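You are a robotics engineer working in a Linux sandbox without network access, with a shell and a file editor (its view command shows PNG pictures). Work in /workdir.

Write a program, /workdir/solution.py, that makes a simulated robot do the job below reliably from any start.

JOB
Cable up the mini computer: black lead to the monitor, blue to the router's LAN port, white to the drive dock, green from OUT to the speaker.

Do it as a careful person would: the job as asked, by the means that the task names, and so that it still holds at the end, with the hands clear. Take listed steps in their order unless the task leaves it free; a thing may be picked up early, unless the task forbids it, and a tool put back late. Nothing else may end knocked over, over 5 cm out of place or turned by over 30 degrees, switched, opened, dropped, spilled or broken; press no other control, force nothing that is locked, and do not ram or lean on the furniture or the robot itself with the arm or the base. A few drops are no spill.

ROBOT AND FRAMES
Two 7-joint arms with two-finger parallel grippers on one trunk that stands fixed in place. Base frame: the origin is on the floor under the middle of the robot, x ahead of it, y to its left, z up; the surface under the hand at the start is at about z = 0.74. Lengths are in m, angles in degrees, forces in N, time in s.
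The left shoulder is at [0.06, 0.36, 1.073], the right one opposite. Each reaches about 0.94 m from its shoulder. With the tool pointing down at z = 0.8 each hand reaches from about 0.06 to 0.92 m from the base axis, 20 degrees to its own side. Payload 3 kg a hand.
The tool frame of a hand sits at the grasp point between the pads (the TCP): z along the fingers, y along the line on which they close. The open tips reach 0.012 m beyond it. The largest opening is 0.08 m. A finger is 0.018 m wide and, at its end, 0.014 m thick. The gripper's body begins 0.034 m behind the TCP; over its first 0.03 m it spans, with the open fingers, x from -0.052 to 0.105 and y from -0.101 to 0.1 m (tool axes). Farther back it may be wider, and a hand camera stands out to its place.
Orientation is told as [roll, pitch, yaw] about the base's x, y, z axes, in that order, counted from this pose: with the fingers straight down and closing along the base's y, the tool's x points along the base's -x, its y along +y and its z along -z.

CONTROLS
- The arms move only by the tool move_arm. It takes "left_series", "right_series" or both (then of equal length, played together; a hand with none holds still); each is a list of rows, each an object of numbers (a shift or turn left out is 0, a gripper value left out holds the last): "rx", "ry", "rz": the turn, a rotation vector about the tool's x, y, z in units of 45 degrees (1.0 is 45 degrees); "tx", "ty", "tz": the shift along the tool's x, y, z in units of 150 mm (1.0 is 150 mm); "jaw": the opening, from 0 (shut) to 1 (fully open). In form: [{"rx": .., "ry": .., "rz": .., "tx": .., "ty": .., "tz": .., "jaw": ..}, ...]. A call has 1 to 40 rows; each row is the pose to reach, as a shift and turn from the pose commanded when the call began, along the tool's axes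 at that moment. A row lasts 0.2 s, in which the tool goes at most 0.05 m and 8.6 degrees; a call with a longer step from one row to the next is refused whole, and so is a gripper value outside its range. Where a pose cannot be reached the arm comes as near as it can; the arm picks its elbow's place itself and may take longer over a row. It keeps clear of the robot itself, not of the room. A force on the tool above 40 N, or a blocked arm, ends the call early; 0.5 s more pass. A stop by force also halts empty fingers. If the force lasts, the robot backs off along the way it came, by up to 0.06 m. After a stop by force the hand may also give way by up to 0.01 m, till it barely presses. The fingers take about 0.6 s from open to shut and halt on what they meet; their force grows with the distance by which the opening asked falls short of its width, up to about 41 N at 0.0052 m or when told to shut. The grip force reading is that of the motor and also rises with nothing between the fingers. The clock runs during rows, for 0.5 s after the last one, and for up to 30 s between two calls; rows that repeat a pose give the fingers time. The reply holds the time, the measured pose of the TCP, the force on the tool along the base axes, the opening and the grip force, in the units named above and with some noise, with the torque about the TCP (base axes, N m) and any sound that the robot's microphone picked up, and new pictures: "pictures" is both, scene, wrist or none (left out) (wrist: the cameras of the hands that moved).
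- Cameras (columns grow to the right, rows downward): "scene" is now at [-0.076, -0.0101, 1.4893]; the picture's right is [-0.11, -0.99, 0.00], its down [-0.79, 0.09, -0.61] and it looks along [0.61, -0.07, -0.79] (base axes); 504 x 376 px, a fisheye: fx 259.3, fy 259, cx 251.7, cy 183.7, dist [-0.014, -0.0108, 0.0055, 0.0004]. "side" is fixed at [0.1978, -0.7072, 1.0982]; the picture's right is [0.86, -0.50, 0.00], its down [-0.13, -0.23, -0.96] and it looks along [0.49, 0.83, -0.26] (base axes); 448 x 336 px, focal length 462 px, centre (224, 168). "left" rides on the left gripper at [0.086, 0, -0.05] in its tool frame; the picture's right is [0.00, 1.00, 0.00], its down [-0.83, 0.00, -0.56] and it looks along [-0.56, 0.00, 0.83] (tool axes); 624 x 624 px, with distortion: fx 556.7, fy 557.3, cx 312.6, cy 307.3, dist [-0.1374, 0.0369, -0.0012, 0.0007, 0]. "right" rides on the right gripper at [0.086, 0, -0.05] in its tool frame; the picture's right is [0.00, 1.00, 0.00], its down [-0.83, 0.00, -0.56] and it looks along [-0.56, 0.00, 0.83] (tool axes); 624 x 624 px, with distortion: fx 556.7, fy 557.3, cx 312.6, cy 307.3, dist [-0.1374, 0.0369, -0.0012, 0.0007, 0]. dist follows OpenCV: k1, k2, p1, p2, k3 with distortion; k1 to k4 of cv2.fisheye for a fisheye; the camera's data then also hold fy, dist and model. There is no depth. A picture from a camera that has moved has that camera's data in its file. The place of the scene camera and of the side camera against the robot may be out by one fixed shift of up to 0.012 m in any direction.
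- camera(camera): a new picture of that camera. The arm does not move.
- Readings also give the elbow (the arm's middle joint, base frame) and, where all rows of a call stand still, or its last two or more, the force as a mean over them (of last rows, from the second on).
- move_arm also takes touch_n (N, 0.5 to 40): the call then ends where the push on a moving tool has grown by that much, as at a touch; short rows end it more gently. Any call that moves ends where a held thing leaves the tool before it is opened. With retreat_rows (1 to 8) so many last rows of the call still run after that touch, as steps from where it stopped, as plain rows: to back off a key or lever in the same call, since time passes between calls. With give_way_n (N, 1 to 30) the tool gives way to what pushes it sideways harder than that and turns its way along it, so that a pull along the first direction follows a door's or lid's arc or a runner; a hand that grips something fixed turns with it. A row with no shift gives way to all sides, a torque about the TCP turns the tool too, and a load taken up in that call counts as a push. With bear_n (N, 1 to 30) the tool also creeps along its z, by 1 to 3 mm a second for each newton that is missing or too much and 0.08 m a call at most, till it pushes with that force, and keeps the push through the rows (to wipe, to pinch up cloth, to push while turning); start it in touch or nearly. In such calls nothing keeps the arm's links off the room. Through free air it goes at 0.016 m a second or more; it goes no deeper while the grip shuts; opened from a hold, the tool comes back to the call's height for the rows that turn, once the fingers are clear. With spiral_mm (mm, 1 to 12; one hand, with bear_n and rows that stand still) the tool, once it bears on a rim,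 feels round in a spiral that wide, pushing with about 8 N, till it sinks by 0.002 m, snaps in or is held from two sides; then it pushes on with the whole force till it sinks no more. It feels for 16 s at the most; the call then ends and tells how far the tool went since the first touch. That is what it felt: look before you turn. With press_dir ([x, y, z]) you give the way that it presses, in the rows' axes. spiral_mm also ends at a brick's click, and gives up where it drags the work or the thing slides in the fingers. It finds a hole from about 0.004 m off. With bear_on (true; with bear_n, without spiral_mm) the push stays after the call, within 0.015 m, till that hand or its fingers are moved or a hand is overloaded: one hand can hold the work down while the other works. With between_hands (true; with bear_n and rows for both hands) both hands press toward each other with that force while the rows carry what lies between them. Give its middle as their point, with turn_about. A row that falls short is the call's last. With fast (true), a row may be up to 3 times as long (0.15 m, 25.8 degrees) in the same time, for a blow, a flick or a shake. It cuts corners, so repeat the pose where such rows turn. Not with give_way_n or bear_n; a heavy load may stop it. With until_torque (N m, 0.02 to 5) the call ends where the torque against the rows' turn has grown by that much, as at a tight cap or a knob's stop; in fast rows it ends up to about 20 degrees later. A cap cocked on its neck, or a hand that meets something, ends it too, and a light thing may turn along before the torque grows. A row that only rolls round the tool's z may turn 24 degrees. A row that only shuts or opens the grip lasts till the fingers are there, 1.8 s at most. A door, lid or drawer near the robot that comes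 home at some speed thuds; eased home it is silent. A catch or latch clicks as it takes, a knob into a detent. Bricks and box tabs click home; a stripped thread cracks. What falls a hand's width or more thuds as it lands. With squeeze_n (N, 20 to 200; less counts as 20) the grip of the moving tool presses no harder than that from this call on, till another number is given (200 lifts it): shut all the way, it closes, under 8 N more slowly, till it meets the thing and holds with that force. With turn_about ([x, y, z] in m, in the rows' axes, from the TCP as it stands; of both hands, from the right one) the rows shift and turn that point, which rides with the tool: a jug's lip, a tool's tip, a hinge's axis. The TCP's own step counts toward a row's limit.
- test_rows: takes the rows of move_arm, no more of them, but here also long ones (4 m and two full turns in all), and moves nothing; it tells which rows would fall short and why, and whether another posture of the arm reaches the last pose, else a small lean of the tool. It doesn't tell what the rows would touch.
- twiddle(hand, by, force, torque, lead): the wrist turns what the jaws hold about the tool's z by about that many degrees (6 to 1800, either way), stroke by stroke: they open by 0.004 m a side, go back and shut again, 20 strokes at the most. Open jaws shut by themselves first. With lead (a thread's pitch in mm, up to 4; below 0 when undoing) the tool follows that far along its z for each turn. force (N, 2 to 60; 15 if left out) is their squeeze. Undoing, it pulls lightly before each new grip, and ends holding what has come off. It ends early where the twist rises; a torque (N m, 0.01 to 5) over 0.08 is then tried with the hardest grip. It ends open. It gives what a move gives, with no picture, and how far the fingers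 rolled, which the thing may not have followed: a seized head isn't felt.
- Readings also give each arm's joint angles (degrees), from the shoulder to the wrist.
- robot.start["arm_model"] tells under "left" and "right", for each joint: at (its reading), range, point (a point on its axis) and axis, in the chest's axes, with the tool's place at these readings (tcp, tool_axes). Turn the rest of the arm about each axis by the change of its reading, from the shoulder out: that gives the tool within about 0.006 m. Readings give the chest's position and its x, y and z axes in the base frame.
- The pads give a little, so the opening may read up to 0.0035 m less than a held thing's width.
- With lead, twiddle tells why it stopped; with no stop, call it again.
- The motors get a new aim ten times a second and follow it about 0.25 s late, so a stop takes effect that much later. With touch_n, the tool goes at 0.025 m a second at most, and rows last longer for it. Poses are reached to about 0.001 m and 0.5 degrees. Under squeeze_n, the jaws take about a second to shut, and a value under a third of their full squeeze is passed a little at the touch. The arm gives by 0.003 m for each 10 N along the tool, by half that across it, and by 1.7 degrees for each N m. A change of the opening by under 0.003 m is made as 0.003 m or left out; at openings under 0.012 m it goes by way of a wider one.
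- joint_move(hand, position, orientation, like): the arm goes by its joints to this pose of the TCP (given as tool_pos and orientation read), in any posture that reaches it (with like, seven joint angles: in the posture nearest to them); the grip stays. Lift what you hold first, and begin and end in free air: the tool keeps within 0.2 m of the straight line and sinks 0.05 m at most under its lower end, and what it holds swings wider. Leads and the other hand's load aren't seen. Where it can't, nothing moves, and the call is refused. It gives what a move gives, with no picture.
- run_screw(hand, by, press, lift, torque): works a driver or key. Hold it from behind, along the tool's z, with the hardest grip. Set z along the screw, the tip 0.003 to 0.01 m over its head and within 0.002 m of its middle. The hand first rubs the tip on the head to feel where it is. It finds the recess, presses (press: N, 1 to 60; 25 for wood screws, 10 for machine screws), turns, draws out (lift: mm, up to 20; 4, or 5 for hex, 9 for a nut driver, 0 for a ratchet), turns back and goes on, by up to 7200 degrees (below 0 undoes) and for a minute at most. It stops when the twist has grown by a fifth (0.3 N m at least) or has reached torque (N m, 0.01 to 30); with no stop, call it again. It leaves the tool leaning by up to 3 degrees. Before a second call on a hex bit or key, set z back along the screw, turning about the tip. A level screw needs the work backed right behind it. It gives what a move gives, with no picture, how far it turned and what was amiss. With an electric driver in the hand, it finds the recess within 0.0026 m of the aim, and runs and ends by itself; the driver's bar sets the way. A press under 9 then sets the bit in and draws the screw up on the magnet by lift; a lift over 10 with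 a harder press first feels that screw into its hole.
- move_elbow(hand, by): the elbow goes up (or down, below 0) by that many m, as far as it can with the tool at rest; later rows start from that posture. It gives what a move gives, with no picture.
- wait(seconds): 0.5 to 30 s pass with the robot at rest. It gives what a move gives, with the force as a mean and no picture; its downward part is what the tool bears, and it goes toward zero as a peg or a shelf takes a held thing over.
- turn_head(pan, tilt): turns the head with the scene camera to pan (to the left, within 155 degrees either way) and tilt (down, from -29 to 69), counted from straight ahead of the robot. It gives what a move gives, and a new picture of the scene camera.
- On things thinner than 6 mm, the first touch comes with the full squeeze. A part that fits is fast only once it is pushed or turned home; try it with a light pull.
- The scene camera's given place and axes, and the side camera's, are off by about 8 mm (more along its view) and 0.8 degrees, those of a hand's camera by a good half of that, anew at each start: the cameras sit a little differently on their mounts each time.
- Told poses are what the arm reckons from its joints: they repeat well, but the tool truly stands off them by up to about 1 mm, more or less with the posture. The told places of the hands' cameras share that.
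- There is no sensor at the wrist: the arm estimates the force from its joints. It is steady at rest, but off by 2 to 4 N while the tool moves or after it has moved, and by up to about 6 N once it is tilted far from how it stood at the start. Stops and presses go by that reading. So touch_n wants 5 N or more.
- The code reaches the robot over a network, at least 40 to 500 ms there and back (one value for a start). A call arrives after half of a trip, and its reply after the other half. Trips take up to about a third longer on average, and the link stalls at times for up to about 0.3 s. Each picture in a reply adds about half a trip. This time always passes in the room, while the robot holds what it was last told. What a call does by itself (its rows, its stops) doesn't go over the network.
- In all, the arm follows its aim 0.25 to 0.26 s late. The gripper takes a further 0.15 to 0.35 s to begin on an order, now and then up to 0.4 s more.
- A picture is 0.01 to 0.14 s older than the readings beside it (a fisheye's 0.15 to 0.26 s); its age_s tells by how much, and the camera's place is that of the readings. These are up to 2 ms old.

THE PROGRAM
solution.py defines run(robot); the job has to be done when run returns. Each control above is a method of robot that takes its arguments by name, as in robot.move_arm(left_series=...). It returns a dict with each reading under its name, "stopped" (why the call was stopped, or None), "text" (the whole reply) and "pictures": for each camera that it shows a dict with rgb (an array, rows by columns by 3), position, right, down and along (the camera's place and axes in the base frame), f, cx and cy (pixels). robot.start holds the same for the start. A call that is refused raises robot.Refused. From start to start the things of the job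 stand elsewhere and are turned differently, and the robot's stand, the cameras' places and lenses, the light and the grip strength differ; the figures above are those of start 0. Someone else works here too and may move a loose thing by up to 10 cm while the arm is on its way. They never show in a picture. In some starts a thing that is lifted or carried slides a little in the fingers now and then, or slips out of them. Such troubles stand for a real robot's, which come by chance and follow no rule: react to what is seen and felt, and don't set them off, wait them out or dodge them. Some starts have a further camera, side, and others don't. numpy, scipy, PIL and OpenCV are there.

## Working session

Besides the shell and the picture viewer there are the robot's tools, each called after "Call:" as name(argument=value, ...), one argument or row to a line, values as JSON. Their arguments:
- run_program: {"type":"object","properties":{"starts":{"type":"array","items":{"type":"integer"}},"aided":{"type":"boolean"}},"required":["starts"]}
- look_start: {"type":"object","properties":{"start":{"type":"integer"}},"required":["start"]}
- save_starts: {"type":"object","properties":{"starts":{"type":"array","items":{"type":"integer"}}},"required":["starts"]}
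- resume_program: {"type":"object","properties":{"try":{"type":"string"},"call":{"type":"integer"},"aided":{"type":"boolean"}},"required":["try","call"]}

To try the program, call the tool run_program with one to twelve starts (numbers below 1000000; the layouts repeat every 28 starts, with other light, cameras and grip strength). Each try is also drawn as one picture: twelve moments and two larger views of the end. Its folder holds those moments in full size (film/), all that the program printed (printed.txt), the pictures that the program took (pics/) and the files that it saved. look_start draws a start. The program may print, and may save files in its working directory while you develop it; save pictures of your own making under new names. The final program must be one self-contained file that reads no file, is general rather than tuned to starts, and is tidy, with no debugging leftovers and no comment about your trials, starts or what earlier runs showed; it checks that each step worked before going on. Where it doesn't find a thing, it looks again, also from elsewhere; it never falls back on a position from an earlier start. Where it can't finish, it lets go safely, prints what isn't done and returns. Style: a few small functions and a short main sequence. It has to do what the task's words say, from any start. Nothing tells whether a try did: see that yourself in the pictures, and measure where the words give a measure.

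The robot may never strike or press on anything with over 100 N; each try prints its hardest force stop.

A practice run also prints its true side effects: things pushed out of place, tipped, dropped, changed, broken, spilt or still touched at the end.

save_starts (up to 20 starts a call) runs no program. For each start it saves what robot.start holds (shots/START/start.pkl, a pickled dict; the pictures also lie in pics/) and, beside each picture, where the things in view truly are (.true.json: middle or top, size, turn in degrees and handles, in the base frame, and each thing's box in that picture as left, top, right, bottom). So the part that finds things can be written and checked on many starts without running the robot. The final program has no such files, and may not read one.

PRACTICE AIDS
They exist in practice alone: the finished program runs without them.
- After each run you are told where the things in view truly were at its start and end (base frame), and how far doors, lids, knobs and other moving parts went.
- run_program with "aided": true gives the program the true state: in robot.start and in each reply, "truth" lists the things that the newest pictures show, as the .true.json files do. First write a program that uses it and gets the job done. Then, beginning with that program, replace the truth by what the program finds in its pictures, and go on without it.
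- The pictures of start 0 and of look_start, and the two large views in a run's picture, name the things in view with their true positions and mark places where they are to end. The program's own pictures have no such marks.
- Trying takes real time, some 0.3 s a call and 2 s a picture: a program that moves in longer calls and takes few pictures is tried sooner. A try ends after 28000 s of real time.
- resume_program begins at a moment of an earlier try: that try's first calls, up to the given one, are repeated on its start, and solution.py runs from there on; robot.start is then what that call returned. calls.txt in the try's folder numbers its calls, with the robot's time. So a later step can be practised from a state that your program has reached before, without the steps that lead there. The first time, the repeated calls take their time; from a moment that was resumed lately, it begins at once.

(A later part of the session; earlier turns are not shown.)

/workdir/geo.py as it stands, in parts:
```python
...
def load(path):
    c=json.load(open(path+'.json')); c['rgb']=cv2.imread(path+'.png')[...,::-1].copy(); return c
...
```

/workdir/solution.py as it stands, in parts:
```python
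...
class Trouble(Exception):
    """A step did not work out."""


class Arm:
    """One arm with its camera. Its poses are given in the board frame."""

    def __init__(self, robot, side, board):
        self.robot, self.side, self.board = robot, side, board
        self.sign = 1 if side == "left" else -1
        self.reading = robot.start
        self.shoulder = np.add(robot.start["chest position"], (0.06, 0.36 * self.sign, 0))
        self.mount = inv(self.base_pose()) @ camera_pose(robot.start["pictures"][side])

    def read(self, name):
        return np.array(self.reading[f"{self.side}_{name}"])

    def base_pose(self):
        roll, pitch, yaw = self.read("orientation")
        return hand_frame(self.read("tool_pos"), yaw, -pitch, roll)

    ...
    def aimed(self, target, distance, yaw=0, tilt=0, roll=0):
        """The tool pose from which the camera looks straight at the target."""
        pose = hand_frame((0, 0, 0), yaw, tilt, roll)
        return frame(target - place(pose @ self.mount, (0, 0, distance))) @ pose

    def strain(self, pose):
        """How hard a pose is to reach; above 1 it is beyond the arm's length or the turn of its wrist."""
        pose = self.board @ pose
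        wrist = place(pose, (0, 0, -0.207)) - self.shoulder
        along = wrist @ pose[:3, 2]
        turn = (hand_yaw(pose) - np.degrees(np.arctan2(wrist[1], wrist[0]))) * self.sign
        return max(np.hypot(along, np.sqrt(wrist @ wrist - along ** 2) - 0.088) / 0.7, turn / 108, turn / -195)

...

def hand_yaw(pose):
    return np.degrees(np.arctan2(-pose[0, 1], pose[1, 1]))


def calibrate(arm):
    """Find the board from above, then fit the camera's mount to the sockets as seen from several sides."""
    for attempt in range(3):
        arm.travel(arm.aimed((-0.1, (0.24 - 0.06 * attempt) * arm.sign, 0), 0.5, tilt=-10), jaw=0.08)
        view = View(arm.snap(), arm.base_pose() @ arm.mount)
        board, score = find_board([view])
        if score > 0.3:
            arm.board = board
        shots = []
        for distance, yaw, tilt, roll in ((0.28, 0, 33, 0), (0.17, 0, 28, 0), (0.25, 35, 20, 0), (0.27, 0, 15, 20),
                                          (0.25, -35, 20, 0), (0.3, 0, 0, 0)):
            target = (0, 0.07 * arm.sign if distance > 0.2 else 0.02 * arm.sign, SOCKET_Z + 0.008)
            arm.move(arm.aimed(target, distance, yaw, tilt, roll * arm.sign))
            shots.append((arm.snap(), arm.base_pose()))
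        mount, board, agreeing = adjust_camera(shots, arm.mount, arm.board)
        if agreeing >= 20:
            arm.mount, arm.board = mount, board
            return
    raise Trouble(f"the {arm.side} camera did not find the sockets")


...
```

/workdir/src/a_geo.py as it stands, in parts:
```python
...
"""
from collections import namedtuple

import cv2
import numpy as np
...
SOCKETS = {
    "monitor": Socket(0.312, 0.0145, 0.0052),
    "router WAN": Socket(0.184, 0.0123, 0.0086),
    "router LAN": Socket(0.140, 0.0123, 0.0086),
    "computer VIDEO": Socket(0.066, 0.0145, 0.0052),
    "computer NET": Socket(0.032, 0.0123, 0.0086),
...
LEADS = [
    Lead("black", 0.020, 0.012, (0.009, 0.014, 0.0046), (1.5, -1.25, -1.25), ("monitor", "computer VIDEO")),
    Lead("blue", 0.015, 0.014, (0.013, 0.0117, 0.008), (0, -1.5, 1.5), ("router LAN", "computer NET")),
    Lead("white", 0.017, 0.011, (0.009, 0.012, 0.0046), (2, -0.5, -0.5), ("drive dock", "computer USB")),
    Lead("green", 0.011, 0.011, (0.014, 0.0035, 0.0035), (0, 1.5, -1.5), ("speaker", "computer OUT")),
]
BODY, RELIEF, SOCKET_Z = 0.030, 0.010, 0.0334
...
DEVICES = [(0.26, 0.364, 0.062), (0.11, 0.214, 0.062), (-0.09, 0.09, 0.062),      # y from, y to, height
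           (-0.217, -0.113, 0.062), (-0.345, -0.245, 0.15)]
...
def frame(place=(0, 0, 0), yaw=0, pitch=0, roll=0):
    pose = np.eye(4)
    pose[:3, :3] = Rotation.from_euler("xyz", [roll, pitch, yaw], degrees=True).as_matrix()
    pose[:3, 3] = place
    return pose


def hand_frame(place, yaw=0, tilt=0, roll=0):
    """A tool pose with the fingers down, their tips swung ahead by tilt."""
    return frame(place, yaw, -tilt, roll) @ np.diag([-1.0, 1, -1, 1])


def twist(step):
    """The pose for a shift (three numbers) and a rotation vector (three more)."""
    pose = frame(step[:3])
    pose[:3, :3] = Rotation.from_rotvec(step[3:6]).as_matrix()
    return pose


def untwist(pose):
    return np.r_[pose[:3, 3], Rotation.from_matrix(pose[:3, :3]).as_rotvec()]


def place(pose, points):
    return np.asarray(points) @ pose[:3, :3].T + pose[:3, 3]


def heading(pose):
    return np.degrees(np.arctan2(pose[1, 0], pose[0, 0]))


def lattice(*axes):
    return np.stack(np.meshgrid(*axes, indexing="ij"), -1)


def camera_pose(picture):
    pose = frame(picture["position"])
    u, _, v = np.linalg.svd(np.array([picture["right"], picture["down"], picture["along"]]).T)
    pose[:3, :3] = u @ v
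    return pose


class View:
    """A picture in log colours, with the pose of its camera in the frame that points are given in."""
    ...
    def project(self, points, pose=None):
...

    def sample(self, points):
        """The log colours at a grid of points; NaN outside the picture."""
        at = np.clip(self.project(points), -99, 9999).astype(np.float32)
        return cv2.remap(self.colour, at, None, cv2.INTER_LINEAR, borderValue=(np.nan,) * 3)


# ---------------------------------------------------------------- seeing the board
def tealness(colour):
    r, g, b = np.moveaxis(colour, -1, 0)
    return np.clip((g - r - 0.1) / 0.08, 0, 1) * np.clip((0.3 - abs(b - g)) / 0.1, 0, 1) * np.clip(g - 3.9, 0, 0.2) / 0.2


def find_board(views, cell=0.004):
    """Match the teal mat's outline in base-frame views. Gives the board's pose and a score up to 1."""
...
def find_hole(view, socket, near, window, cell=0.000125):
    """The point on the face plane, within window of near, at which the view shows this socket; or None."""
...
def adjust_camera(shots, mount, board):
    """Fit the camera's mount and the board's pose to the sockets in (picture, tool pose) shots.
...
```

View /workdir/runs/010_start0/film.png

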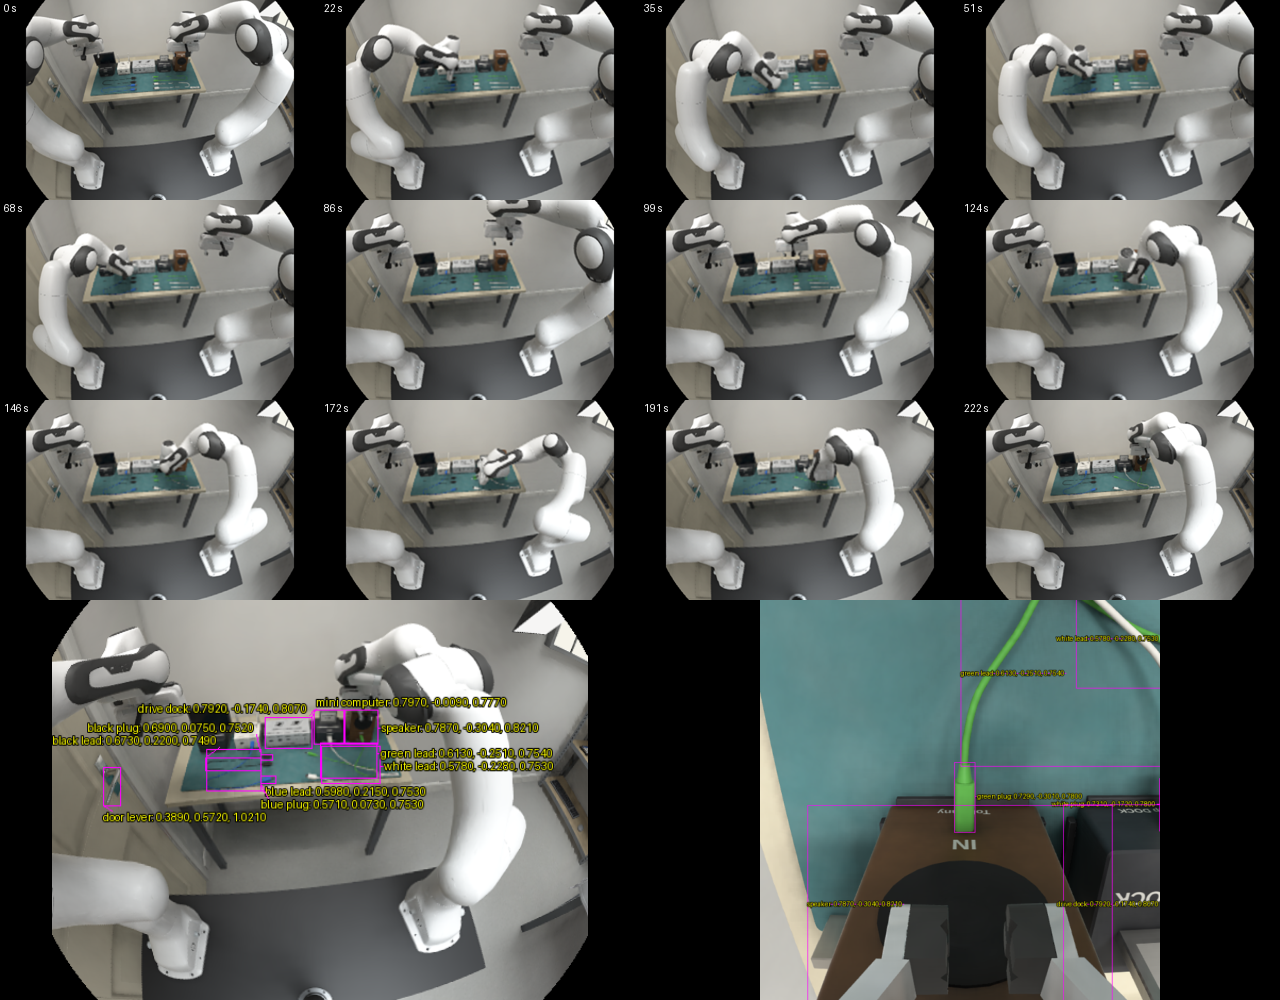

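```bash
cd /workdir && cat > src/b_plug.py <<'EOF'


# ---------------------------------------------------------------- seeing the plugs
METAL_HUE = (2.4, -1.2, -1.2)
MAT_GRID = lattice(np.arange(-0.32, -0.005, 0.001), np.arange(-0.5, 0.5, 0.001), [0.005])[:, :, 0]
# how far a guessed pose may be off: along x, y, z and about x, y, z
ON_MAT = (0.01, 0.01, 0.0001, 0.3, 0.3, 20)
IN_HAND = (0.002, 0.0005, 0.002, 1, 5, 1)
IN_SOCKET = (0.005, 0.0015, 0.0005, 1, 2, 2)


def loft(*rings):
    """Points round a row of rounded rectangles, each given as x, width, height and corner radius."""
    angle = np.radians(np.add.outer([0, 90, 180, 270], [0.1, 30, 60, 89.9]).ravel())
    way = np.c_[np.cos(angle), np.sin(angle)]
    return np.concatenate([np.c_[np.full(16, x), np.sign(way) * (np.array([w, h]) / 2 - r) + r * way]
                           for x, w, h, r in rings])


def plug_parts(lead, nose=True):
    """The convex parts of a plug, each with the colour weights that show it (None: it only hides others)."""
    w, h, tail = lead.width, lead.height, -BODY - RELIEF
    end = (w - 0.0014, h - 0.0014, 0.0013)
    parts = [(loft((0, *end), (-0.0007, w, h, 0.002), (0.0007 - BODY, w, h, 0.002), (-BODY, *end)), lead.hue),
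             (loft((-BODY, 0.008, 0.008, 0.004), (tail, 0.0055, 0.0055, 0.00275)), lead.hue),
             (loft((tail, 0.004, 0.004, 0.002), (tail - 0.01, 0.006, 0.006, 0.003)), None)]
    if nose:
        length, w, h = lead.nose
        parts.append((loft((0, w, h, 0.001), (length, w, h, 0.001)), METAL_HUE))
    return parts


def outline(view, pose, parts, covers):
    """The plug's visible outline: points (plug frame), outward normals in the picture, and colour weights."""
    clouds = [place(pose, cloud) for cloud, _ in parts] + list(covers)
    pixels = [view.project(cloud).astype(np.float32) for cloud in clouds]
    hulls = [cv2.convexHull(p, returnPoints=False)[:, 0] for p in pixels]
    shapes = [p[hull] for p, hull in zip(pixels, hulls)]
    hides_beyond = [0] * len(parts) + [norm(cover - view.pose[:3, 3], axis=1).min() + 0.008 for cover in covers]
    found = []
    for k, (cloud, hue) in enumerate(parts):
        if hue is None:
            continue
        ring = np.r_[hulls[k], hulls[k][0]]
        run = np.r_[0, np.cumsum(norm(np.diff(pixels[k][ring], axis=0), axis=1))]
        along = np.arange(0, run[-1], 3.0)
        points = np.array([np.interp(along, run, axis) for axis in cloud[ring].T]).T
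        sides = np.diff(pixels[k][ring], axis=0)[np.searchsorted(run, along, "right") - 1]
        normals = sides[:, ::-1] * [1, -1] / norm(sides, axis=1, keepdims=True)
        ranges = norm(place(pose, points) - view.pose[:3, 3], axis=1)
        for point, normal, pixel, far in zip(points, normals, view.project(place(pose, points)).tolist(), ranges):
            if not any(far > hides_beyond[other] and cv2.pointPolygonTest(shape, pixel, True) > -2
                       for other, shape in enumerate(shapes) if other != k):
                found.append([*point, *normal, *hue])
    return np.split(np.reshape(found, (-1, 8)), [3, 5], axis=1)


def find_edges(view, pixels, normals, hues, reach):
    """For each outline point: how far out the best edge lies (pixels), and how strong it is."""
    steps = np.arange(-reach - 3, reach + 3.1, 0.5)
    at = (pixels[:, None] + steps[:, None] * normals[:, None]).astype(np.float32)
    side = (normals[:, None, ::-1] * [1, -1]).astype(np.float32)
    colour = np.mean([view.at(at + k * side) for k in (-1, 0, 1)], axis=0)
    fall = np.nan_to_num(-2 * gaussian_filter1d((colour * hues[:, None]).sum(-1), 2, order=1))
    best = 5 + (fall * np.exp(-(steps / reach) ** 2 / 2))[:, 5:-5].argmax(1)
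    a, b, c = (fall[np.arange(len(best)), best + k] for k in (-1, 0, 1))
    return steps[best] + 0.5 * np.clip((a - c) / np.minimum(2 * (a - 2 * b + c), -1e-6), -1, 1), b


def fit_plug(view, parts, guess, slack, reaches=(14, 10, 6, 4, 2.5), covers=()):
    """Fit a plug's outline near a guessed pose. Gives the pose and the share of the outline that lies on edges."""
    slack, x, score = np.r_[slack[:3], np.radians(slack[3:])], np.zeros(6), 0
    middle = frame((-BODY / 2, 0, 0))

    def pose(step):
        return guess @ middle @ twist(step * slack) @ inv(middle)

    def moved(step):
        return ((view.project(place(pose(step), points)) - pixels) * normals).sum(1)

    for reach in reaches:
        points, normals, hues = outline(view, pose(x), parts, covers)
        if not 12 < len(points) < 2000:
            return guess, 0
        pixels = view.project(place(pose(x), points))
        out, strength = find_edges(view, pixels, normals, hues, reach)
        weight = np.clip(strength / 0.1, 0, 1)
        slope = np.array([moved(x + 0.001 * e) for e in np.eye(6)]).T / 0.001
        change = np.zeros(6)
        for spread in np.geomspace(reach, reach / 4, 5):
            w = weight / (1 + ((slope @ change - out) / spread) ** 2) / spread
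            change = np.linalg.solve(slope.T * w @ slope + np.eye(6), slope.T * w @ out - x)
        x = x + change
        score = np.mean(weight * (abs(moved(x) - out) < 1.5))
    return pose(x), score


class Survey:
    """What a board-frame view shows on the mat: the loose plugs as (lead, pose), and where anything lies."""

    def __init__(self, view):
        colour = view.sample(MAT_GRID)
        teal = (np.nan_to_num(tealness(colour)) > 0.9).astype(np.float32)
        mat = np.median(colour[teal > 0], axis=0) if teal.any() else np.nan
        r, g, b = cv2.split(cv2.GaussianBlur(np.nan_to_num(colour - mat), (0, 0), 0.7))
        light = g - cv2.GaussianBlur(g * teal, (0, 0), 10) / (cv2.GaussianBlur(teal, (0, 0), 10) + 0.001)
        blue, green = b - g > 0.2, (b - g < -0.25) & (r - g < 0.15)
        grey = (r - g > 0.14) & ~blue & ~green
        masks = {"black": grey & (light < 0.15), "blue": blue, "green": green,
                 "white": grey & (light > 0) & (b - g > -0.1)}
        self.taken = (blue | green | grey | np.isnan(colour[..., 0])).astype(float)
        self.plugs = [(lead, pose) for lead in LEADS for pose in find_plugs(view, lead, masks[lead.name])]

    def clutter(self, points):
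        """The share of these places at which the mat is not seen bare."""
        cells = (points - MAT_GRID[0, 0])[:, :2].T / 0.001
        return map_coordinates(self.taken, cells, order=0, cval=1).mean()


def find_plugs(view, lead, mask):
    """The poses of the plugs at the thick places of a lead's colour mask."""
    disc = cv2.getStructuringElement(cv2.MORPH_ELLIPSE, (9, 9))
    count, labels = cv2.connectedComponents(cv2.morphologyEx(mask.astype(np.uint8), cv2.MORPH_OPEN, disc))
    parts, plugs = plug_parts(lead), []
    for blob in (MAT_GRID[labels == k] for k in range(1, count)):
        x, y, _ = blob.mean(0)
        if not 120 < len(blob) < 2500 or x > -0.018:
            continue
        guesses = [frame((x, y, lead.height / 2), yaw) @ frame((BODY / 2, 0, 0)) for yaw in range(0, 360, 30)]
        tries = sorted((fit_plug(view, parts, guess, ON_MAT, (14, 8, 4)) for guess in guesses), key=lambda t: -t[1])
        pose, score = max((fit_plug(view, parts, t[0], ON_MAT, (6, 4, 2.5)) for t in tries[:3]), key=lambda t: t[1])
        if score > 0.55:
            plugs.append(pose)
    return plugs
EOF
python3 - <<'EOF'
s=open('/workdir/src/a_geo.py').read()
i=s.index('    def sample(self');j=s.index('# ---------------------------------------------------------------- seeing the board')
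s=s[:i]+'''    def at(self, pixels):
        """The log colours at a grid of pixels; NaN outside the picture."""
        pixels = np.clip(pixels, -99, 9999).astype(np.float32)
        return cv2.remap(self.colour, pixels, None, cv2.INTER_LINEAR, borderValue=(np.nan,) * 3)

    def sample(self, points):
        return self.at(self.project(points))


'''+s[j:]
s=s.replace("from collections import namedtuple\n","from collections import namedtuple\nfrom itertools import product\n")
s=s.replace('''def lattice(*axes):''','''def hand_yaw(pose):
    return np.degrees(np.arctan2(-pose[0, 1], pose[1, 1]))


def between(start, end, share):
    return start @ twist(untwist(inv(start) @ end) * share)


def lattice(*axes):''')
open('/workdir/src/a_geo.py','w').write(s)
EOF
cat > src/c_arm.py <<'EOF'


# ---------------------------------------------------------------- room for the hand
ACROSS = np.linspace(-1, 1, 5)
HAND = np.concatenate([part.reshape(-1, 3) for part in (
    lattice(0.021 * ACROSS, np.linspace(-0.088, 0.088, 23), [-0.034]),             # the gripper's body
    lattice(0.021 * ACROSS, [-0.101, 0.101], [-0.045, -0.07]),
    lattice([-0.052, -0.04, -0.029], 0.018 * ACROSS, [-0.045, -0.082]),            # the box on its far side
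    lattice([0.095], 0.021 * ACROSS, [-0.049]),                                    # the camera
    lattice([0.11], 0.021 * ACROSS, [-0.069]))])


def finger_points(opening, heights=(0.012, 0.004, -0.005)):
    sideways = opening / 2 + np.array([0, 0.0035, 0.007, 0.0105, 0.014])
    return lattice(0.009 * ACROSS, np.r_[-sideways, sideways], heights).reshape(-1, 3)


def box(pose, low, high):
    """A thing that stands on the mat, from its frame and its corners (x, y) and (x, y, top) in that frame."""
    return inv(pose), np.array([*low, -1]), np.array(high)


def plug_box(lead, pose):
    return box(pose, (-BODY - RELIEF / 2, -lead.width / 2), (lead.nose[0], lead.width / 2, lead.height / 2))


EQUIPMENT = [box(np.eye(4), (0, low), (0.1, high, top)) for low, high, top in DEVICES] + [
    box(np.eye(4), (-0.007, -0.35), (0, 0.37, 0.008)),                             # the cradles' lips
    box(np.eye(4), (0.06, -0.35), (0.1, 0.37, 0.2))]                               # screen, aerials, drive


def clearance(points, things):
    gaps = [1]
    for into, low, high in things:
        local = place(into, points)
        gaps.append(np.maximum(low - local, local - high).max(1).min())
    return min(gaps)


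# ---------------------------------------------------------------- the arms
class Trouble(Exception):
    """A step did not work out."""


class Arm:
    """One arm with its camera. Its poses are given in the board frame."""

    def __init__(self, robot, side, board):
        self.robot, self.side, self.board, self.reading = robot, side, board, robot.start
        self.sign = 1 if side == "left" else -1
        self.shoulder = np.add(robot.start["chest position"], (0.06, 0.36 * self.sign, 0))
        self.mount = inv(self.base_pose()) @ camera_pose(robot.start["pictures"][side])
        self.other = None
        self.parked = self.calibrated = False
        self.lead = self.held = None          # the lead in the fingers, and its plug's pose in the tool frame

    def read(self, name):
        return np.array(self.reading[f"{self.side}_{name}"])

    def base_pose(self):
        roll, pitch, yaw = self.read("orientation")
        return hand_frame(self.read("tool_pos"), yaw, -pitch, roll)

    def pose(self):
        return inv(self.board) @ self.base_pose()

    def shifted(self, x=0, y=0, z=0):
        return frame((x, y, z)) @ self.pose()

    def send(self, rows, **options):
        self.reading = self.robot.move_arm(**{self.side + "_series": rows}, **options)
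        return self.reading

    def grip(self, opening):
        self.send([{"jaw": opening / 0.08}] * 3)

    def move(self, *poses, step=0.035, jaw=None, **options):
        """Go through the poses. Unless a touch is expected, being stopped or falling short raises Trouble."""
        path = [self.pose()]
        for pose in poses:
            change = untwist(inv(path[-1]) @ pose)
            count = int(max(norm(change[:3]) / step, np.degrees(norm(change[3:])) / 7)) + 1
            path += [between(path[-1], pose, k / count) for k in range(1, count + 1)]
        for first in range(1, len(path), 39):
            rows = [untwist(inv(self.pose()) @ pose) / np.repeat([0.15, np.pi / 4], 3) for pose in path[first:first + 39]]
            rows = [dict(zip(("tx", "ty", "tz", "rx", "ry", "rz"), row.tolist())) for row in rows + rows[-1:]]
            reply = self.send([row if jaw is None else {**row, "jaw": jaw / 0.08} for row in rows], **options)
            miss = untwist(inv(self.pose()) @ path[first:first + 39][-1])
            if reply["stopped"] or norm(miss[:3]) > 0.008 or norm(miss[3:]) > 0.06:
                if "touch_n" in options:
                    return
                raise Trouble(f"the {self.side} arm did not get there ({reply['stopped'] or 'out of reach'})")

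    def travel(self, pose, **options):
        """Go there over the top of everything on the mat, with the other arm out of the way."""
        self.other.park()
        self.parked = False
        self.move(*self.route(pose), **options)

    def route(self, pose):
        ends = [self.pose(), pose.copy()]
        for end in ends:
            end[0, 3], end[2, 3] = min(end[0, 3], -0.075), max(end[2, 3], 0.11)
        if abs(hand_yaw(ends[0]) - hand_yaw(ends[1])) > 150:
            ends.insert(1, hand_frame((ends[0] + ends[1])[:3, 3] / 2, (hand_yaw(ends[0]) + hand_yaw(ends[1])) / 2))
        return [*ends, pose]

    def park(self):
        if not self.parked:
            self.move(*self.route(inv(self.board) @ hand_frame((0.48, 0.34 if self.sign > 0 else -0.42, 1.1))))
            self.parked = True

    def snap(self):
        return self.robot.camera(camera=self.side)["pictures"][self.side]

    def look(self):
        return View(self.snap(), self.pose() @ self.mount)

    def aimed(self, target, distance, yaw=0, tilt=0, roll=0):
        """The tool pose from which the camera looks straight at the target."""
        pose = hand_frame((0, 0, 0), yaw, tilt, roll)
        return frame(target - place(pose @ self.mount, (0, 0, distance))) @ pose

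    def strain(self, pose):
        """How hard a pose is to reach; above 1 it is beyond the arm's length or the turn of its wrist."""
        pose = self.board @ pose
        wrist = place(pose, (0, 0, -0.207)) - self.shoulder
        along = wrist @ pose[:3, 2]
        turn = (hand_yaw(pose) - np.degrees(np.arctan2(wrist[1], wrist[0]))) * self.sign
        return max(np.hypot(along, np.sqrt(wrist @ wrist - along ** 2) - 0.088) / 0.7, turn / 108, turn / -150)


def calibrate(arm):
    """Find the board from above, then fit the camera's mount to the sockets as seen from several sides."""
    for attempt in range(3):
        arm.travel(arm.aimed((-0.1, (0.24 - 0.06 * attempt) * arm.sign, 0), 0.5, tilt=-10), jaw=0.08)
        board, score = find_board([View(arm.snap(), arm.base_pose() @ arm.mount)])
        if score > 0.3:
            arm.board = board
        shots = []
        for y, distance, yaw, tilt, roll in ((0.07, 0.28, 0, 33, 0), (0.02, 0.17, 0, 28, 0), (0.07, 0.25, 35, 20, 0),
                                             (0.07, 0.27, 0, 15, 20), (0.07, 0.25, -35, 20, 0), (0.09, 0.3, 0, 0, 0)):
            arm.move(arm.aimed((0, y * arm.sign, SOCKET_Z + 0.008), distance, yaw, tilt, roll * arm.sign))
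            shots.append((arm.snap(), arm.base_pose()))
        mount, board, agreeing = adjust_camera(shots, arm.mount, arm.board)
        if agreeing >= 20:
            arm.mount, arm.board = mount, board
            return
    raise Trouble(f"the {arm.side} camera did not find the sockets")


# ---------------------------------------------------------------- choosing a grip
Grasp = namedtuple("Grasp", "cost arm pose opening firm")      # firm: good for plugging in, not just for shifting


def seat(name):
    return frame((0, SOCKETS[name].y, SOCKET_Z))


def firm_style(name):
    """The hand's tilt and how far back it may hold the plug. The tall speaker needs the hand leant further back."""
    return (30, (0.023,)) if name == "speaker" else (15, (0.018, 0.021, 0.015))


def grip_pose(plug, lead, back, tilt, roll=0, opening=0.02, tip_gap=0.0015, flip=0):
    """The tool pose that holds a plug `back` behind its front, with the fingertips just above its underside."""
    pose = frame(plug[:3, 3], heading(plug)) @ frame((-back, 0, 0.002), roll=roll) @ hand_frame((0, 0, 0), flip, tilt)
    lowest = place(pose, finger_points(opening, [0.012]))[:, 2].min()
    return pose @ frame((0, 0, (plug[2, 3] - lead.height / 2 + tip_gap - lowest) / pose[2, 2]))


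def grip_options(plug, lead, name):
    """Ways to hold a plug as (cost, pose, opening, firm). Near the devices the hand must roll away from them."""
    tilt, backs = firm_style(name)
    firm = product(backs, [tilt], range(-6, 7), [0.0015], [0], [True])
    loose = product((0.015, 0.022, 0.009), (0, 10), range(-20, 21, 4), (0.001, 0.0045), (0, 180), [False])
    for (back, tilt, roll, tip_gap, flip, is_firm), play in product([*firm, *loose], (0.003, 0.005, 0.008)):
        opening = lead.width + play + 0.005 * abs(np.sin(np.radians(roll)))
        cost = 0.25 * abs(roll) + 300 * abs(back - backs[0]) + 1000 * tip_gap - 250 * min(play, 0.006)
        cost += 0 if is_firm else 15 + 0.1 * tilt + flip / 90
        yield cost, grip_pose(plug, lead, back, tilt, roll, opening, tip_gap, flip), opening, is_firm


def choose_grasp(arms, survey, lead, plug, name):
    """The best way for one of the arms to take this plug; None if there is no room for any."""
    others = [plug_box(*thing) for thing in survey.plugs if thing[1] is not plug]
    others += [plug_box(other, seat(used)) for other in LEADS for used in other.sockets if used in PLUGGED]
    grasps = []
    for cost, pose, opening, firm in grip_options(plug, lead, name):
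        hand_room = clearance(place(pose, HAND), EQUIPMENT + others)
        finger_room = clearance(place(pose, finger_points(opening)), EQUIPMENT + others)
        if hand_room < 0.002 or finger_room < -0.001:
            continue
        tips = place(pose, finger_points(opening + 0.002, [0.012]))
        cost += 100 * survey.clutter(tips) * (1 if tips[:, 2].min() < 0.003 else 0.3)
        cost -= 1000 * (min(hand_room, 0.004) + min(finger_room, 0.003))
        for arm in arms:
            strain = max(arm.strain(pose), arm.strain(seat(name) @ inv(plug) @ pose) if firm else 0)
            if strain < 1:
                grasps.append(Grasp(cost + 10 * max(strain, 0.85), arm, pose, opening, firm))
    return min(grasps, key=lambda grasp: grasp.cost, default=None)


def choose_spot(arm, survey, lead, plug, name):
    """A bare place near a held plug where it can lie so that a hand can then take it firmly."""
    tilt, backs = firm_style(name)
    ground = lattice(np.arange(-0.042, 0.012, 0.003), np.arange(-0.03, 0.031, 0.003), [0]).reshape(-1, 3)
    held, spots = inv(arm.pose()) @ plug, []
    for x, y, yaw in product((-0.09, -0.105, -0.12, -0.135), np.arange(-0.12, 0.121, 0.015), range(-90, 91, 30)):
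        spot = frame((x, np.clip(plug[1, 3] + y, -0.35, 0.35), lead.height / 2), yaw)
        regrip = grip_pose(spot, lead, backs[0], tilt)
        strain = min(max(a.strain(regrip), a.strain(seat(name) @ inv(spot) @ regrip)) for a in (arm, arm.other))
        room = min(clearance(place(pose, HAND), EQUIPMENT) for pose in (regrip, spot @ inv(held)))
        cost = 200 * survey.clutter(place(spot, ground)) + 100 * norm((spot - plug)[:2, 3]) + 0.05 * abs(yaw)
        cost += 500 * (max(strain - 0.96, 0) + max(arm.strain(spot @ inv(held)) - 0.98, 0)) + 5000 * max(0.012 - room, 0)
        spots.append((cost, spot))
    return min(spots, key=lambda spot: spot[0])[1]
EOF
cat > src/d_job.py <<'EOF'


# ---------------------------------------------------------------- handling a plug
PLUGGED = set()


def middle(plug):
    return place(plug, (-BODY / 2, 0, 0))


def look_over(arm, target, distance, yaw=0, tilt=-10):
    arm.travel(arm.aimed((*target[:2], 0), distance, yaw, tilt), jaw=0.03)
    return Survey(arm.look())


def search(arms, lead, name):
    """Look over the mat, from one place after another, for a plug of this lead that can be taken."""
    side = np.sign(SOCKETS[lead.sockets[0]].y)
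    for y, x, yaw in [(y * side, x, yaw) for x, yaw in ((-0.11, 0), (-0.15, 30)) for y in (0.08, 0.28, -0.08, -0.28)]:
        arm = arms[0] if y > 0 else arms[1]
        survey = look_over(arm, (x, y), 0.36, -yaw * arm.sign, -5)
        choices = [(choose_grasp(arms, survey, lead, plug, name), plug) for owner, plug in survey.plugs if owner is lead]
        choices = [(not grasp.firm, norm((plug - seat(name))[:3, 3]), grasp, plug) for grasp, plug in choices if grasp]
        if choices:
            return *min(choices, key=lambda choice: choice[:2])[2:], survey
    raise Trouble(f"no loose {lead.name} plug was seen that could be taken")


def check_grip(arm):
    if not -0.0025 < arm.read("finger_gap") - arm.lead.width < 0.0005:
        raise Trouble(f"the {arm.lead.name} plug is not between the fingers")


def take(arm, lead, plug, grasp):
    """Come down over the plug, make sure that it is still there, and shut the jaws on it."""
    arm.move(frame((0, 0, 0.06)) @ grasp.pose, frame((0, 0, 0.03)) @ grasp.pose, jaw=grasp.opening)
    seen, score = fit_plug(arm.look(), plug_parts(lead, nose=False), plug, (0.001, 0.001, 0.0005, 0.3, 1, 2))
    if score < 0.4 or norm(middle(seen) - middle(plug)) > 0.003:
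        raise Trouble(f"the {lead.name} plug has moved")
    arm.move(frame((0, 0, 0.014)) @ grasp.pose, step=0.01)
    arm.move(grasp.pose, step=0.004, touch_n=7)
    if arm.pose()[2, 3] > grasp.pose[2, 3] + 0.0025:
        raise Trouble("the fingers came down on something")
    arm.lead, arm.held = lead, inv(grasp.pose) @ plug
    arm.grip(0)
    check_grip(arm)


def carry(arm, *plug_poses):
    arm.move(*[pose @ inv(arm.held) for pose in plug_poses], step=0.022)
    check_grip(arm)


def lift(arm):
    """Raise the held plug off the mat and draw it back to where the hand can turn."""
    plug = arm.pose() @ arm.held
    up = frame((0, 0, 0.024)) @ plug
    carry(arm, frame((0, 0, 0.012)) @ plug, up, frame((min(-0.115 - middle(plug)[0], 0), 0, 0.005)) @ up)


def let_go(arm):
    """Open just enough to free the plug, and rise."""
    if arm.lead:
        arm.grip(max(arm.read("finger_gap") + 0.0045, 0.0155))
    arm.lead = arm.held = None
    arm.move(arm.shifted(z=0.022), arm.shifted(x=-0.02, z=0.05), step=0.02)


def lay_down(arm, spot):
    carry(arm, frame((0, 0, 0.028)) @ spot)
    arm.move(frame((0, 0, 0.001)) @ spot @ inv(arm.held), step=0.006, touch_n=7)
    let_go(arm)


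def fetch(arms, lead, name):
    """Take a loose plug of this lead in a firm grip, first shifting it if it lies badly. Gives the arm."""
    for _ in range(4):
        grasp, plug, overview = search(arms, lead, name)
        arm = grasp.arm
        survey = look_over(arm, middle(plug), 0.22, hand_yaw(grasp.pose))
        near = [pose for owner, pose in survey.plugs if owner is lead and norm(middle(pose) - middle(plug)) < 0.015]
        grasp = choose_grasp([arm], survey, lead, near[0], name) if near else None
        if grasp is None:
            continue
        take(arm, lead, near[0], grasp)
        spot = None if grasp.firm else choose_spot(arm, overview, lead, near[0], name)
        lift(arm)
        if grasp.firm:
            return arm
        lay_down(arm, spot)
    raise Trouble(f"no firm grip on the {lead.name} plug")


def see_in_hand(arm):
    """Measure how the plug sits in the fingers, with the mat behind it."""
    y = (arm.pose() @ arm.held)[1, 3]
    carry(arm, frame((-0.105, y, 0.03), pitch=30))
    half = arm.read("finger_gap") / 2
    pads = [lattice([-0.009, 0.009], [side * half, side * 0.03], [-0.006, 0.012]).reshape(-1, 3) for side in (-1, 1)]
    held, score = fit_plug(View(arm.snap(), arm.mount), plug_parts(arm.lead, nose=False), arm.held, IN_HAND, covers=pads)
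    if score < 0.4:
        raise Trouble(f"the {arm.lead.name} plug sits askew in the fingers")
    arm.held = held


def see_socket(arm, name):
    """Measure the pose that the plug must reach, by looking at the socket from both its sides."""
    nominal, sightings = seat(name)[:3, 3], []
    for side in (1, -1):
        arm.move(hand_frame(nominal + (-0.085, 0.03 * side * arm.sign, 0.044), tilt=28), step=0.022)
        view = arm.look()
        hole = find_hole(view, SOCKETS[name], nominal, 0.006)
        if hole is not None:
            sightings.append((view, view.project(hole)))
    if not sightings:
        raise Trouble(f"the {name} socket was not seen")
    fit = least_squares(lambda d: np.concatenate([v.project(nominal + d) - at for v, at in sightings] + [d[:1] * 500]),
                        np.zeros(3), x_scale=0.001)
    return frame(nominal + fit.x)


def push_home(arm, socket):
    """Push the entered plug until it is in, then try it with a light pull."""
    for force in (22, 32):
        arm.move(arm.shifted(x=0.022), step=0.001, touch_n=force)
        if (inv(socket) @ arm.pose() @ arm.held)[0, 3] > -0.0015:
            break
    home = arm.pose()
    arm.move(arm.shifted(x=-0.0035), step=0.002, touch_n=15)
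    fast = home[0, 3] - arm.pose()[0, 3] < 0.0025
    if fast:
        arm.move(arm.shifted(x=0.002))
    return fast


def insert(arm, name):
    """Bring the held plug to the socket and push it in; where it meets the rim, feel a little to each side."""
    see_in_hand(arm)
    y = (arm.pose() @ arm.held)[1, 3]
    carry(arm, frame((-0.095, y, 0.045)), frame((-0.085, SOCKETS[name].y, 0.048)))
    socket, nose = see_socket(arm, name), arm.lead.nose[0]
    if clearance(place(socket @ inv(arm.held), HAND), EQUIPMENT) < 0.001:
        raise Trouble("the hand would touch the device")
    for y, z in ((0, 0), (0, 0.0015), (0, -0.0015), (0.0015, 0), (-0.0015, 0)):
        for gap in (0.015, 0.007, 0.003) if y == z == 0 else (0.006, 0.003):
            carry(arm, socket @ frame((-nose - gap, y, z)))
        arm.move(socket @ frame((0.002, y, z)) @ inv(arm.held), step=0.0015, touch_n=8)
        if (inv(socket) @ arm.pose() @ arm.held)[0, 3] > 0.002 - nose and push_home(arm, socket):
            return let_go(arm)
    raise Trouble(f"the {arm.lead.name} plug did not go into the {name}")


def recover(arm):
    """Put down whatever the hand still holds, and raise it."""
    if arm.lead and arm.read("finger_gap") > 0.003:
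        if arm.pose()[2, 3] > 0.028:
            arm.move(arm.shifted(x=min(-0.125 - arm.pose()[0, 3], 0)), step=0.01, touch_n=15)
            arm.move(hand_frame((*arm.pose()[:2, 3], 0.016), hand_yaw(arm.pose()), 15), step=0.006, touch_n=7)
    if arm.lead or arm.pose()[2, 3] < 0.08:
        let_go(arm)


def is_seated(arms, lead, name):
    """Whether a look from above shows this lead's plug all the way in the socket."""
    pose = arms[0].aimed(seat(name)[:3, 3] + (-0.02, 0, 0), 0.24, tilt=5)
    arm = min(arms, key=lambda a: a.strain(pose) - 0.05 * (not a.parked))
    arm.travel(arm.aimed(seat(name)[:3, 3] + (-0.02, 0, 0), 0.24, tilt=5))
    plug, score = fit_plug(arm.look(), plug_parts(lead, nose=False), seat(name), IN_SOCKET)
    return score > 0.4 and plug[0, 3] > -0.002


def connect(arms, lead, name):
    for _ in range(6):
        try:
            insert(fetch(arms, lead, name), name)
            PLUGGED.add(name)
            return is_seated(arms, lead, name)
        except Trouble as trouble:
            print(f"{lead.name} lead to {name}: {trouble}")
            for arm in arms:
                recover(arm)
    return False


def run(robot):
    board, _ = find_board([View(p, camera_pose(p)) for name, p in robot.start["pictures"].items() if name != "side"])
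    arms = left, right = Arm(robot, "left", board), Arm(robot, "right", board)
    left.other, right.other = right, left
    calibrate(right)
    left.board = right.board
    calibrate(left)
    for lead in LEADS:
        for name in lead.sockets:
            print(lead.name, name, connect(arms, lead, name))
    for arm in arms:
        arm.park()
EOF
cat > dev.py <<'EOF'


# ================================================================ development wrapper
import pickle, time, traceback
np.set_printoptions(precision=1,suppress=True,linewidth=200)
LOG=open('log.txt','a')
def log(*a): print(*a,file=LOG,flush=True)
def pz(P): 
    r=Rotation.from_matrix(P[:3,:3]).as_euler('xyz',degrees=True)
    return '(%.1f %.1f %.1f | %.1f %.1f %.1f)'%(*(P[:3,3]*1000),*r)
def tz(P): return pz(P@np.diag([-1.,1,-1,1]))
STATE={'n':0,'calls':0,'truth':None}
class Spy:
    def __init__(s,r): s._r=r; s.start=r.start; s.Refused=r.Refused
    def __getattr__(s,k):
        f=getattr(s._r,k)
        def g(**kw):
            STATE['calls']+=1
            L=f(**kw)
            if L.get('truth'): STATE['truth']=L['truth']
            return L
        return g
_send=Arm.send
def send(self,rows,**o):
    L=_send(self,rows,**o)
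    extra=[l for l in L['text'].split('\n') if not l.startswith(('t:','left','right','chest','head','stop'))]
    F=self.board[:3,:3].T@self.read('contact_force')
    st=L['stopped'] or ''
    log(f"   #{STATE['calls']} t={L['t']:.0f}",self.side[0],len(rows),tz(self.pose()),'F',F,'gap %.1f'%(self.read('finger_gap')*1000),o.get('touch_n',''),'TOUCH' if 'changed by as much' in st else st[:200],extra or '','j',self.read('joint angles').round().astype(int)[[0,2,3,6]])
    return L
Arm.send=send
def draw(view,parts,pose,covers=(),S=2,half=110,name='fit'):
    c=view.project(place(pose,[-0.015,0,0])).astype(int)
    pts,n,h=outline(view,pose,parts,list(covers))
    M=np.array([[S,0,-S*(c[0]-half)],[0,S,-S*(c[1]-half)]],float)
    im=cv2.warpAffine(np.ascontiguousarray(view.picture['rgb'][...,::-1]),M,(2*half*S,2*half*S),flags=cv2.INTER_CUBIC)
    for p in view.project(place(pose,pts)): cv2.circle(im,tuple(np.round((p-c+half)*S).astype(int)),1,(0,0,255),-1)
    cv2.imwrite(f"{name}_{STATE['calls']:03d}.jpg",im)
_fit=fit_plug
def fit_plug(view,parts,guess,slack,*a,**k):
    r=_fit(view,parts,guess,slack,*a,**k)
    if slack is not ON_MAT:
        kind='hand' if slack is IN_HAND else 'seat' if slack is IN_SOCKET else 'last'
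        log('  fit',kind,f"#{STATE['calls']}",'change',pz(inv(guess)@r[0]),'score %.2f'%r[1])
        draw(view,parts,r[0],k.get('covers',()),name=kind)
        pickle.dump(({a:b for a,b in view.picture.items() if a!='rgb'},view.pose,parts,guess,k.get('covers',())),open(f"{kind}_{STATE['calls']:03d}.pkl",'wb'))
    return r
_sv=Survey.__init__
def sv(self,view,*a):
    _sv(self,view,*a)
    pickle.dump(({a:b for a,b in view.picture.items() if a!='rgb'},view.pose),open(f"survey_{STATE['calls']:03d}.pkl",'wb'))
    log(f"  survey #{STATE['calls']}",[(l.name,*np.round(middle(p)[:2]*1000,1).tolist(),round(float(heading(p)))) for l,p in self.plugs])
Survey.__init__=sv
def wrap(name,show=None):
    if name not in globals(): return
    f=globals()[name]
    def g(*a,**k):
        if not show: log('>',name,*[x.name if isinstance(x,Lead) else x.side if isinstance(x,Arm) else x for x in a if isinstance(x,(str,Lead,Arm))])
        try: r=f(*a,**k)
        except Trouble as e:
            if not getattr(e,'told',0): log('!!',name,f"#{STATE['calls']}",e)
            e.told=1; raise
        if show: log('  =',name,show(r,*a))
        return r
    globals()[name]=g
wrap('find_board',lambda r,*a:(pz(r[0]),round(float(r[1]),2)))
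wrap('adjust_camera',lambda r,sh,m,b:(pz(inv(m)@r[0]),pz(inv(b)@r[1]),pz(r[1]),r[2]))
wrap('see_socket',lambda r,*a:(a[1],pz(inv(seat(a[1]))@r)))
wrap('choose_grasp',lambda r,*a:r and f'{r.arm.side} {"firm" if r.firm else "loose"} cost {r.cost:.1f} {tz(r.pose)} open {r.opening*1000:.1f} strain {r.arm.strain(r.pose):.2f}')
wrap('choose_spot',lambda r,*a:pz(r))
wrap('push_home',lambda r,arm,s,*a:(r,pz(inv(s)@arm.pose()@arm.held)))
wrap('is_seated',lambda r,*a:r)
for n in ('calibrate','take','insert','lay_down','connect','recover'): wrap(n)
_run=run
def run(robot):
    t=time.time()
    try: _run(Spy(robot))
    finally: log('END real %.0f s'%(time.time()-t))
EOF
cat > mk.sh <<'EOF'
#!/bin/sh
cd /workdir && cat src/a_geo.py src/b_plug.py src/c_arm.py src/d_job.py > main.py && cat main.py dev.py "$@" > solution.py && python3 -m py_compile solution.py
EOF
chmod +x mk.sh && ./mk.sh && cat > u5.py <<'EOF'
import pickle,glob,geo
exec(open('main.py').read())
def pz(P): 
    r=Rotation.from_matrix(P[:3,:3]).as_euler('xyz',degrees=True)
    return '(%.1f %.1f %.1f | %.1f %.1f %.1f)'%(*(P[:3,3]*1000),*r)
for f in sorted(glob.glob('runs/010_start0/fit_*.pkl')):
    pic,pose,name,guess,covers=pickle.load(open(f,'rb'))
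    lead=[l for l in LEADS if l.name==name][0]
    if len(covers):
        half=(lead.width-0.001)/2
        covers=[lattice([-0.009, 0.009], [side * half, side * 0.03], [-0.006, 0.012]).reshape(-1, 3) for side in (-1, 1)]
    p,s=fit_plug(View(pic,pose),plug_parts(lead,False),guess,IN_HAND if len(covers) else IN_SOCKET,covers=covers)
    print(name,len(covers),pz(inv(guess)@p),round(s,2))
EOF
python3 u5.py
```

```text
blue 2 (0.6 0.2 -0.2 | 0.5 0.6 0.9) 0.76
blue 0 (0.7 0.8 -0.3 | 0.2 1.1 -0.1) 0.97
white 2 (0.8 -0.1 -0.5 | -0.1 -0.1 0.2) 0.99
white 0 (0.8 0.6 0.0 | -0.1 1.2 -0.0) 0.99
green 2 (-0.4 0.0 -0.7 | -1.0 0.2 0.8) 0.9
green 0 (0.0 1.1 0.5 | -0.7 -0.6 0.1) 0.96
```

Call:
run_program(
  starts=[0],
  aided=true,
)

```text
start 0: the program ran to its end; ended at 504 s after 334 calls; force stops 0; side effects: none; picture: runs/011_start0/film.png
truly, at the start (base frame, m): black lead middle [0.673, 0.22, 0.749]; black plug middle [0.689, 0.075, 0.752], turned 178.0 degrees; black plug middle [0.647, 0.076, 0.752], turned 178.0 degrees; blue lead middle [0.597, 0.222, 0.749]; blue plug middle [0.613, 0.075, 0.753], turned 178.0 degrees; blue plug middle [0.571, 0.077, 0.753], turned 178.0 degrees; white lead middle [0.582, -0.227, 0.748]; white plug middle [0.608, -0.084, 0.751], turned -2.0 degrees; white plug middle [0.566, -0.082, 0.751], turned -2.0 degrees; green lead middle [0.658, -0.23, 0.748]; green plug middle [0.684, -0.084, 0.751], turned -2.0 degrees; green plug middle [0.642, -0.082, 0.751], turned -2.0 degrees; speaker middle [0.786, -0.304, 0.821], turned -92.0 degrees; drive dock middle [0.79, -0.174, 0.807], turned -92.0 degrees; small monitor middle [0.805, 0.303, 0.837], turned -92.0 degrees; door lever middle [0.389, 0.572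, 1.021], turned to -0.0 degrees (shut 0.0, open 40.0)
truly, at the end (base frame, m): black lead middle [0.63, 0.186, 0.761]; black plug middle [0.737, 0.06, 0.78], turned -96.0 degrees; black plug middle [0.745, 0.305, 0.78], turned -90.0 degrees; blue lead middle [0.599, 0.1, 0.757]; blue plug middle [0.741, 0.133, 0.78], turned -91.0 degrees; blue plug middle [0.738, 0.025, 0.78], turned -94.0 degrees; white lead middle [0.598, -0.11, 0.759]; white plug middle [0.73, -0.172, 0.78], turned -92.0 degrees; white plug middle [0.735, -0.01, 0.78], turned -90.0 degrees; green lead middle [0.632, -0.173, 0.762]; green plug middle [0.737, -0.044, 0.78], turned -92.0 degrees; green plug middle [0.729, -0.302, 0.78], turned -93.0 degrees; door lever middle [0.389, 0.572, 1.021], turned to -0.0 degrees (shut 0.0, open 40.0); speaker middle [0.787, -0.304, 0.821], turned -92.0 degrees; small monitor middle [0.806, 0.303, 0.837], turned -92.0 degrees
truly, parts that move: door lever turns from 0 (shut) to 40 (open) degrees: -0 at the start, -0 to -0 on the way, -0 at the end
black lead to monitor: the black plug has moved
black lead to monitor: the black plug has moved
black monitor True
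black computer VIDEO True
blue router LAN True
blue computer NET True
white lead to drive dock: the white plug did not go into the drive dock
white drive dock True
white computer USB True
green speaker True
green computer OUT True
```

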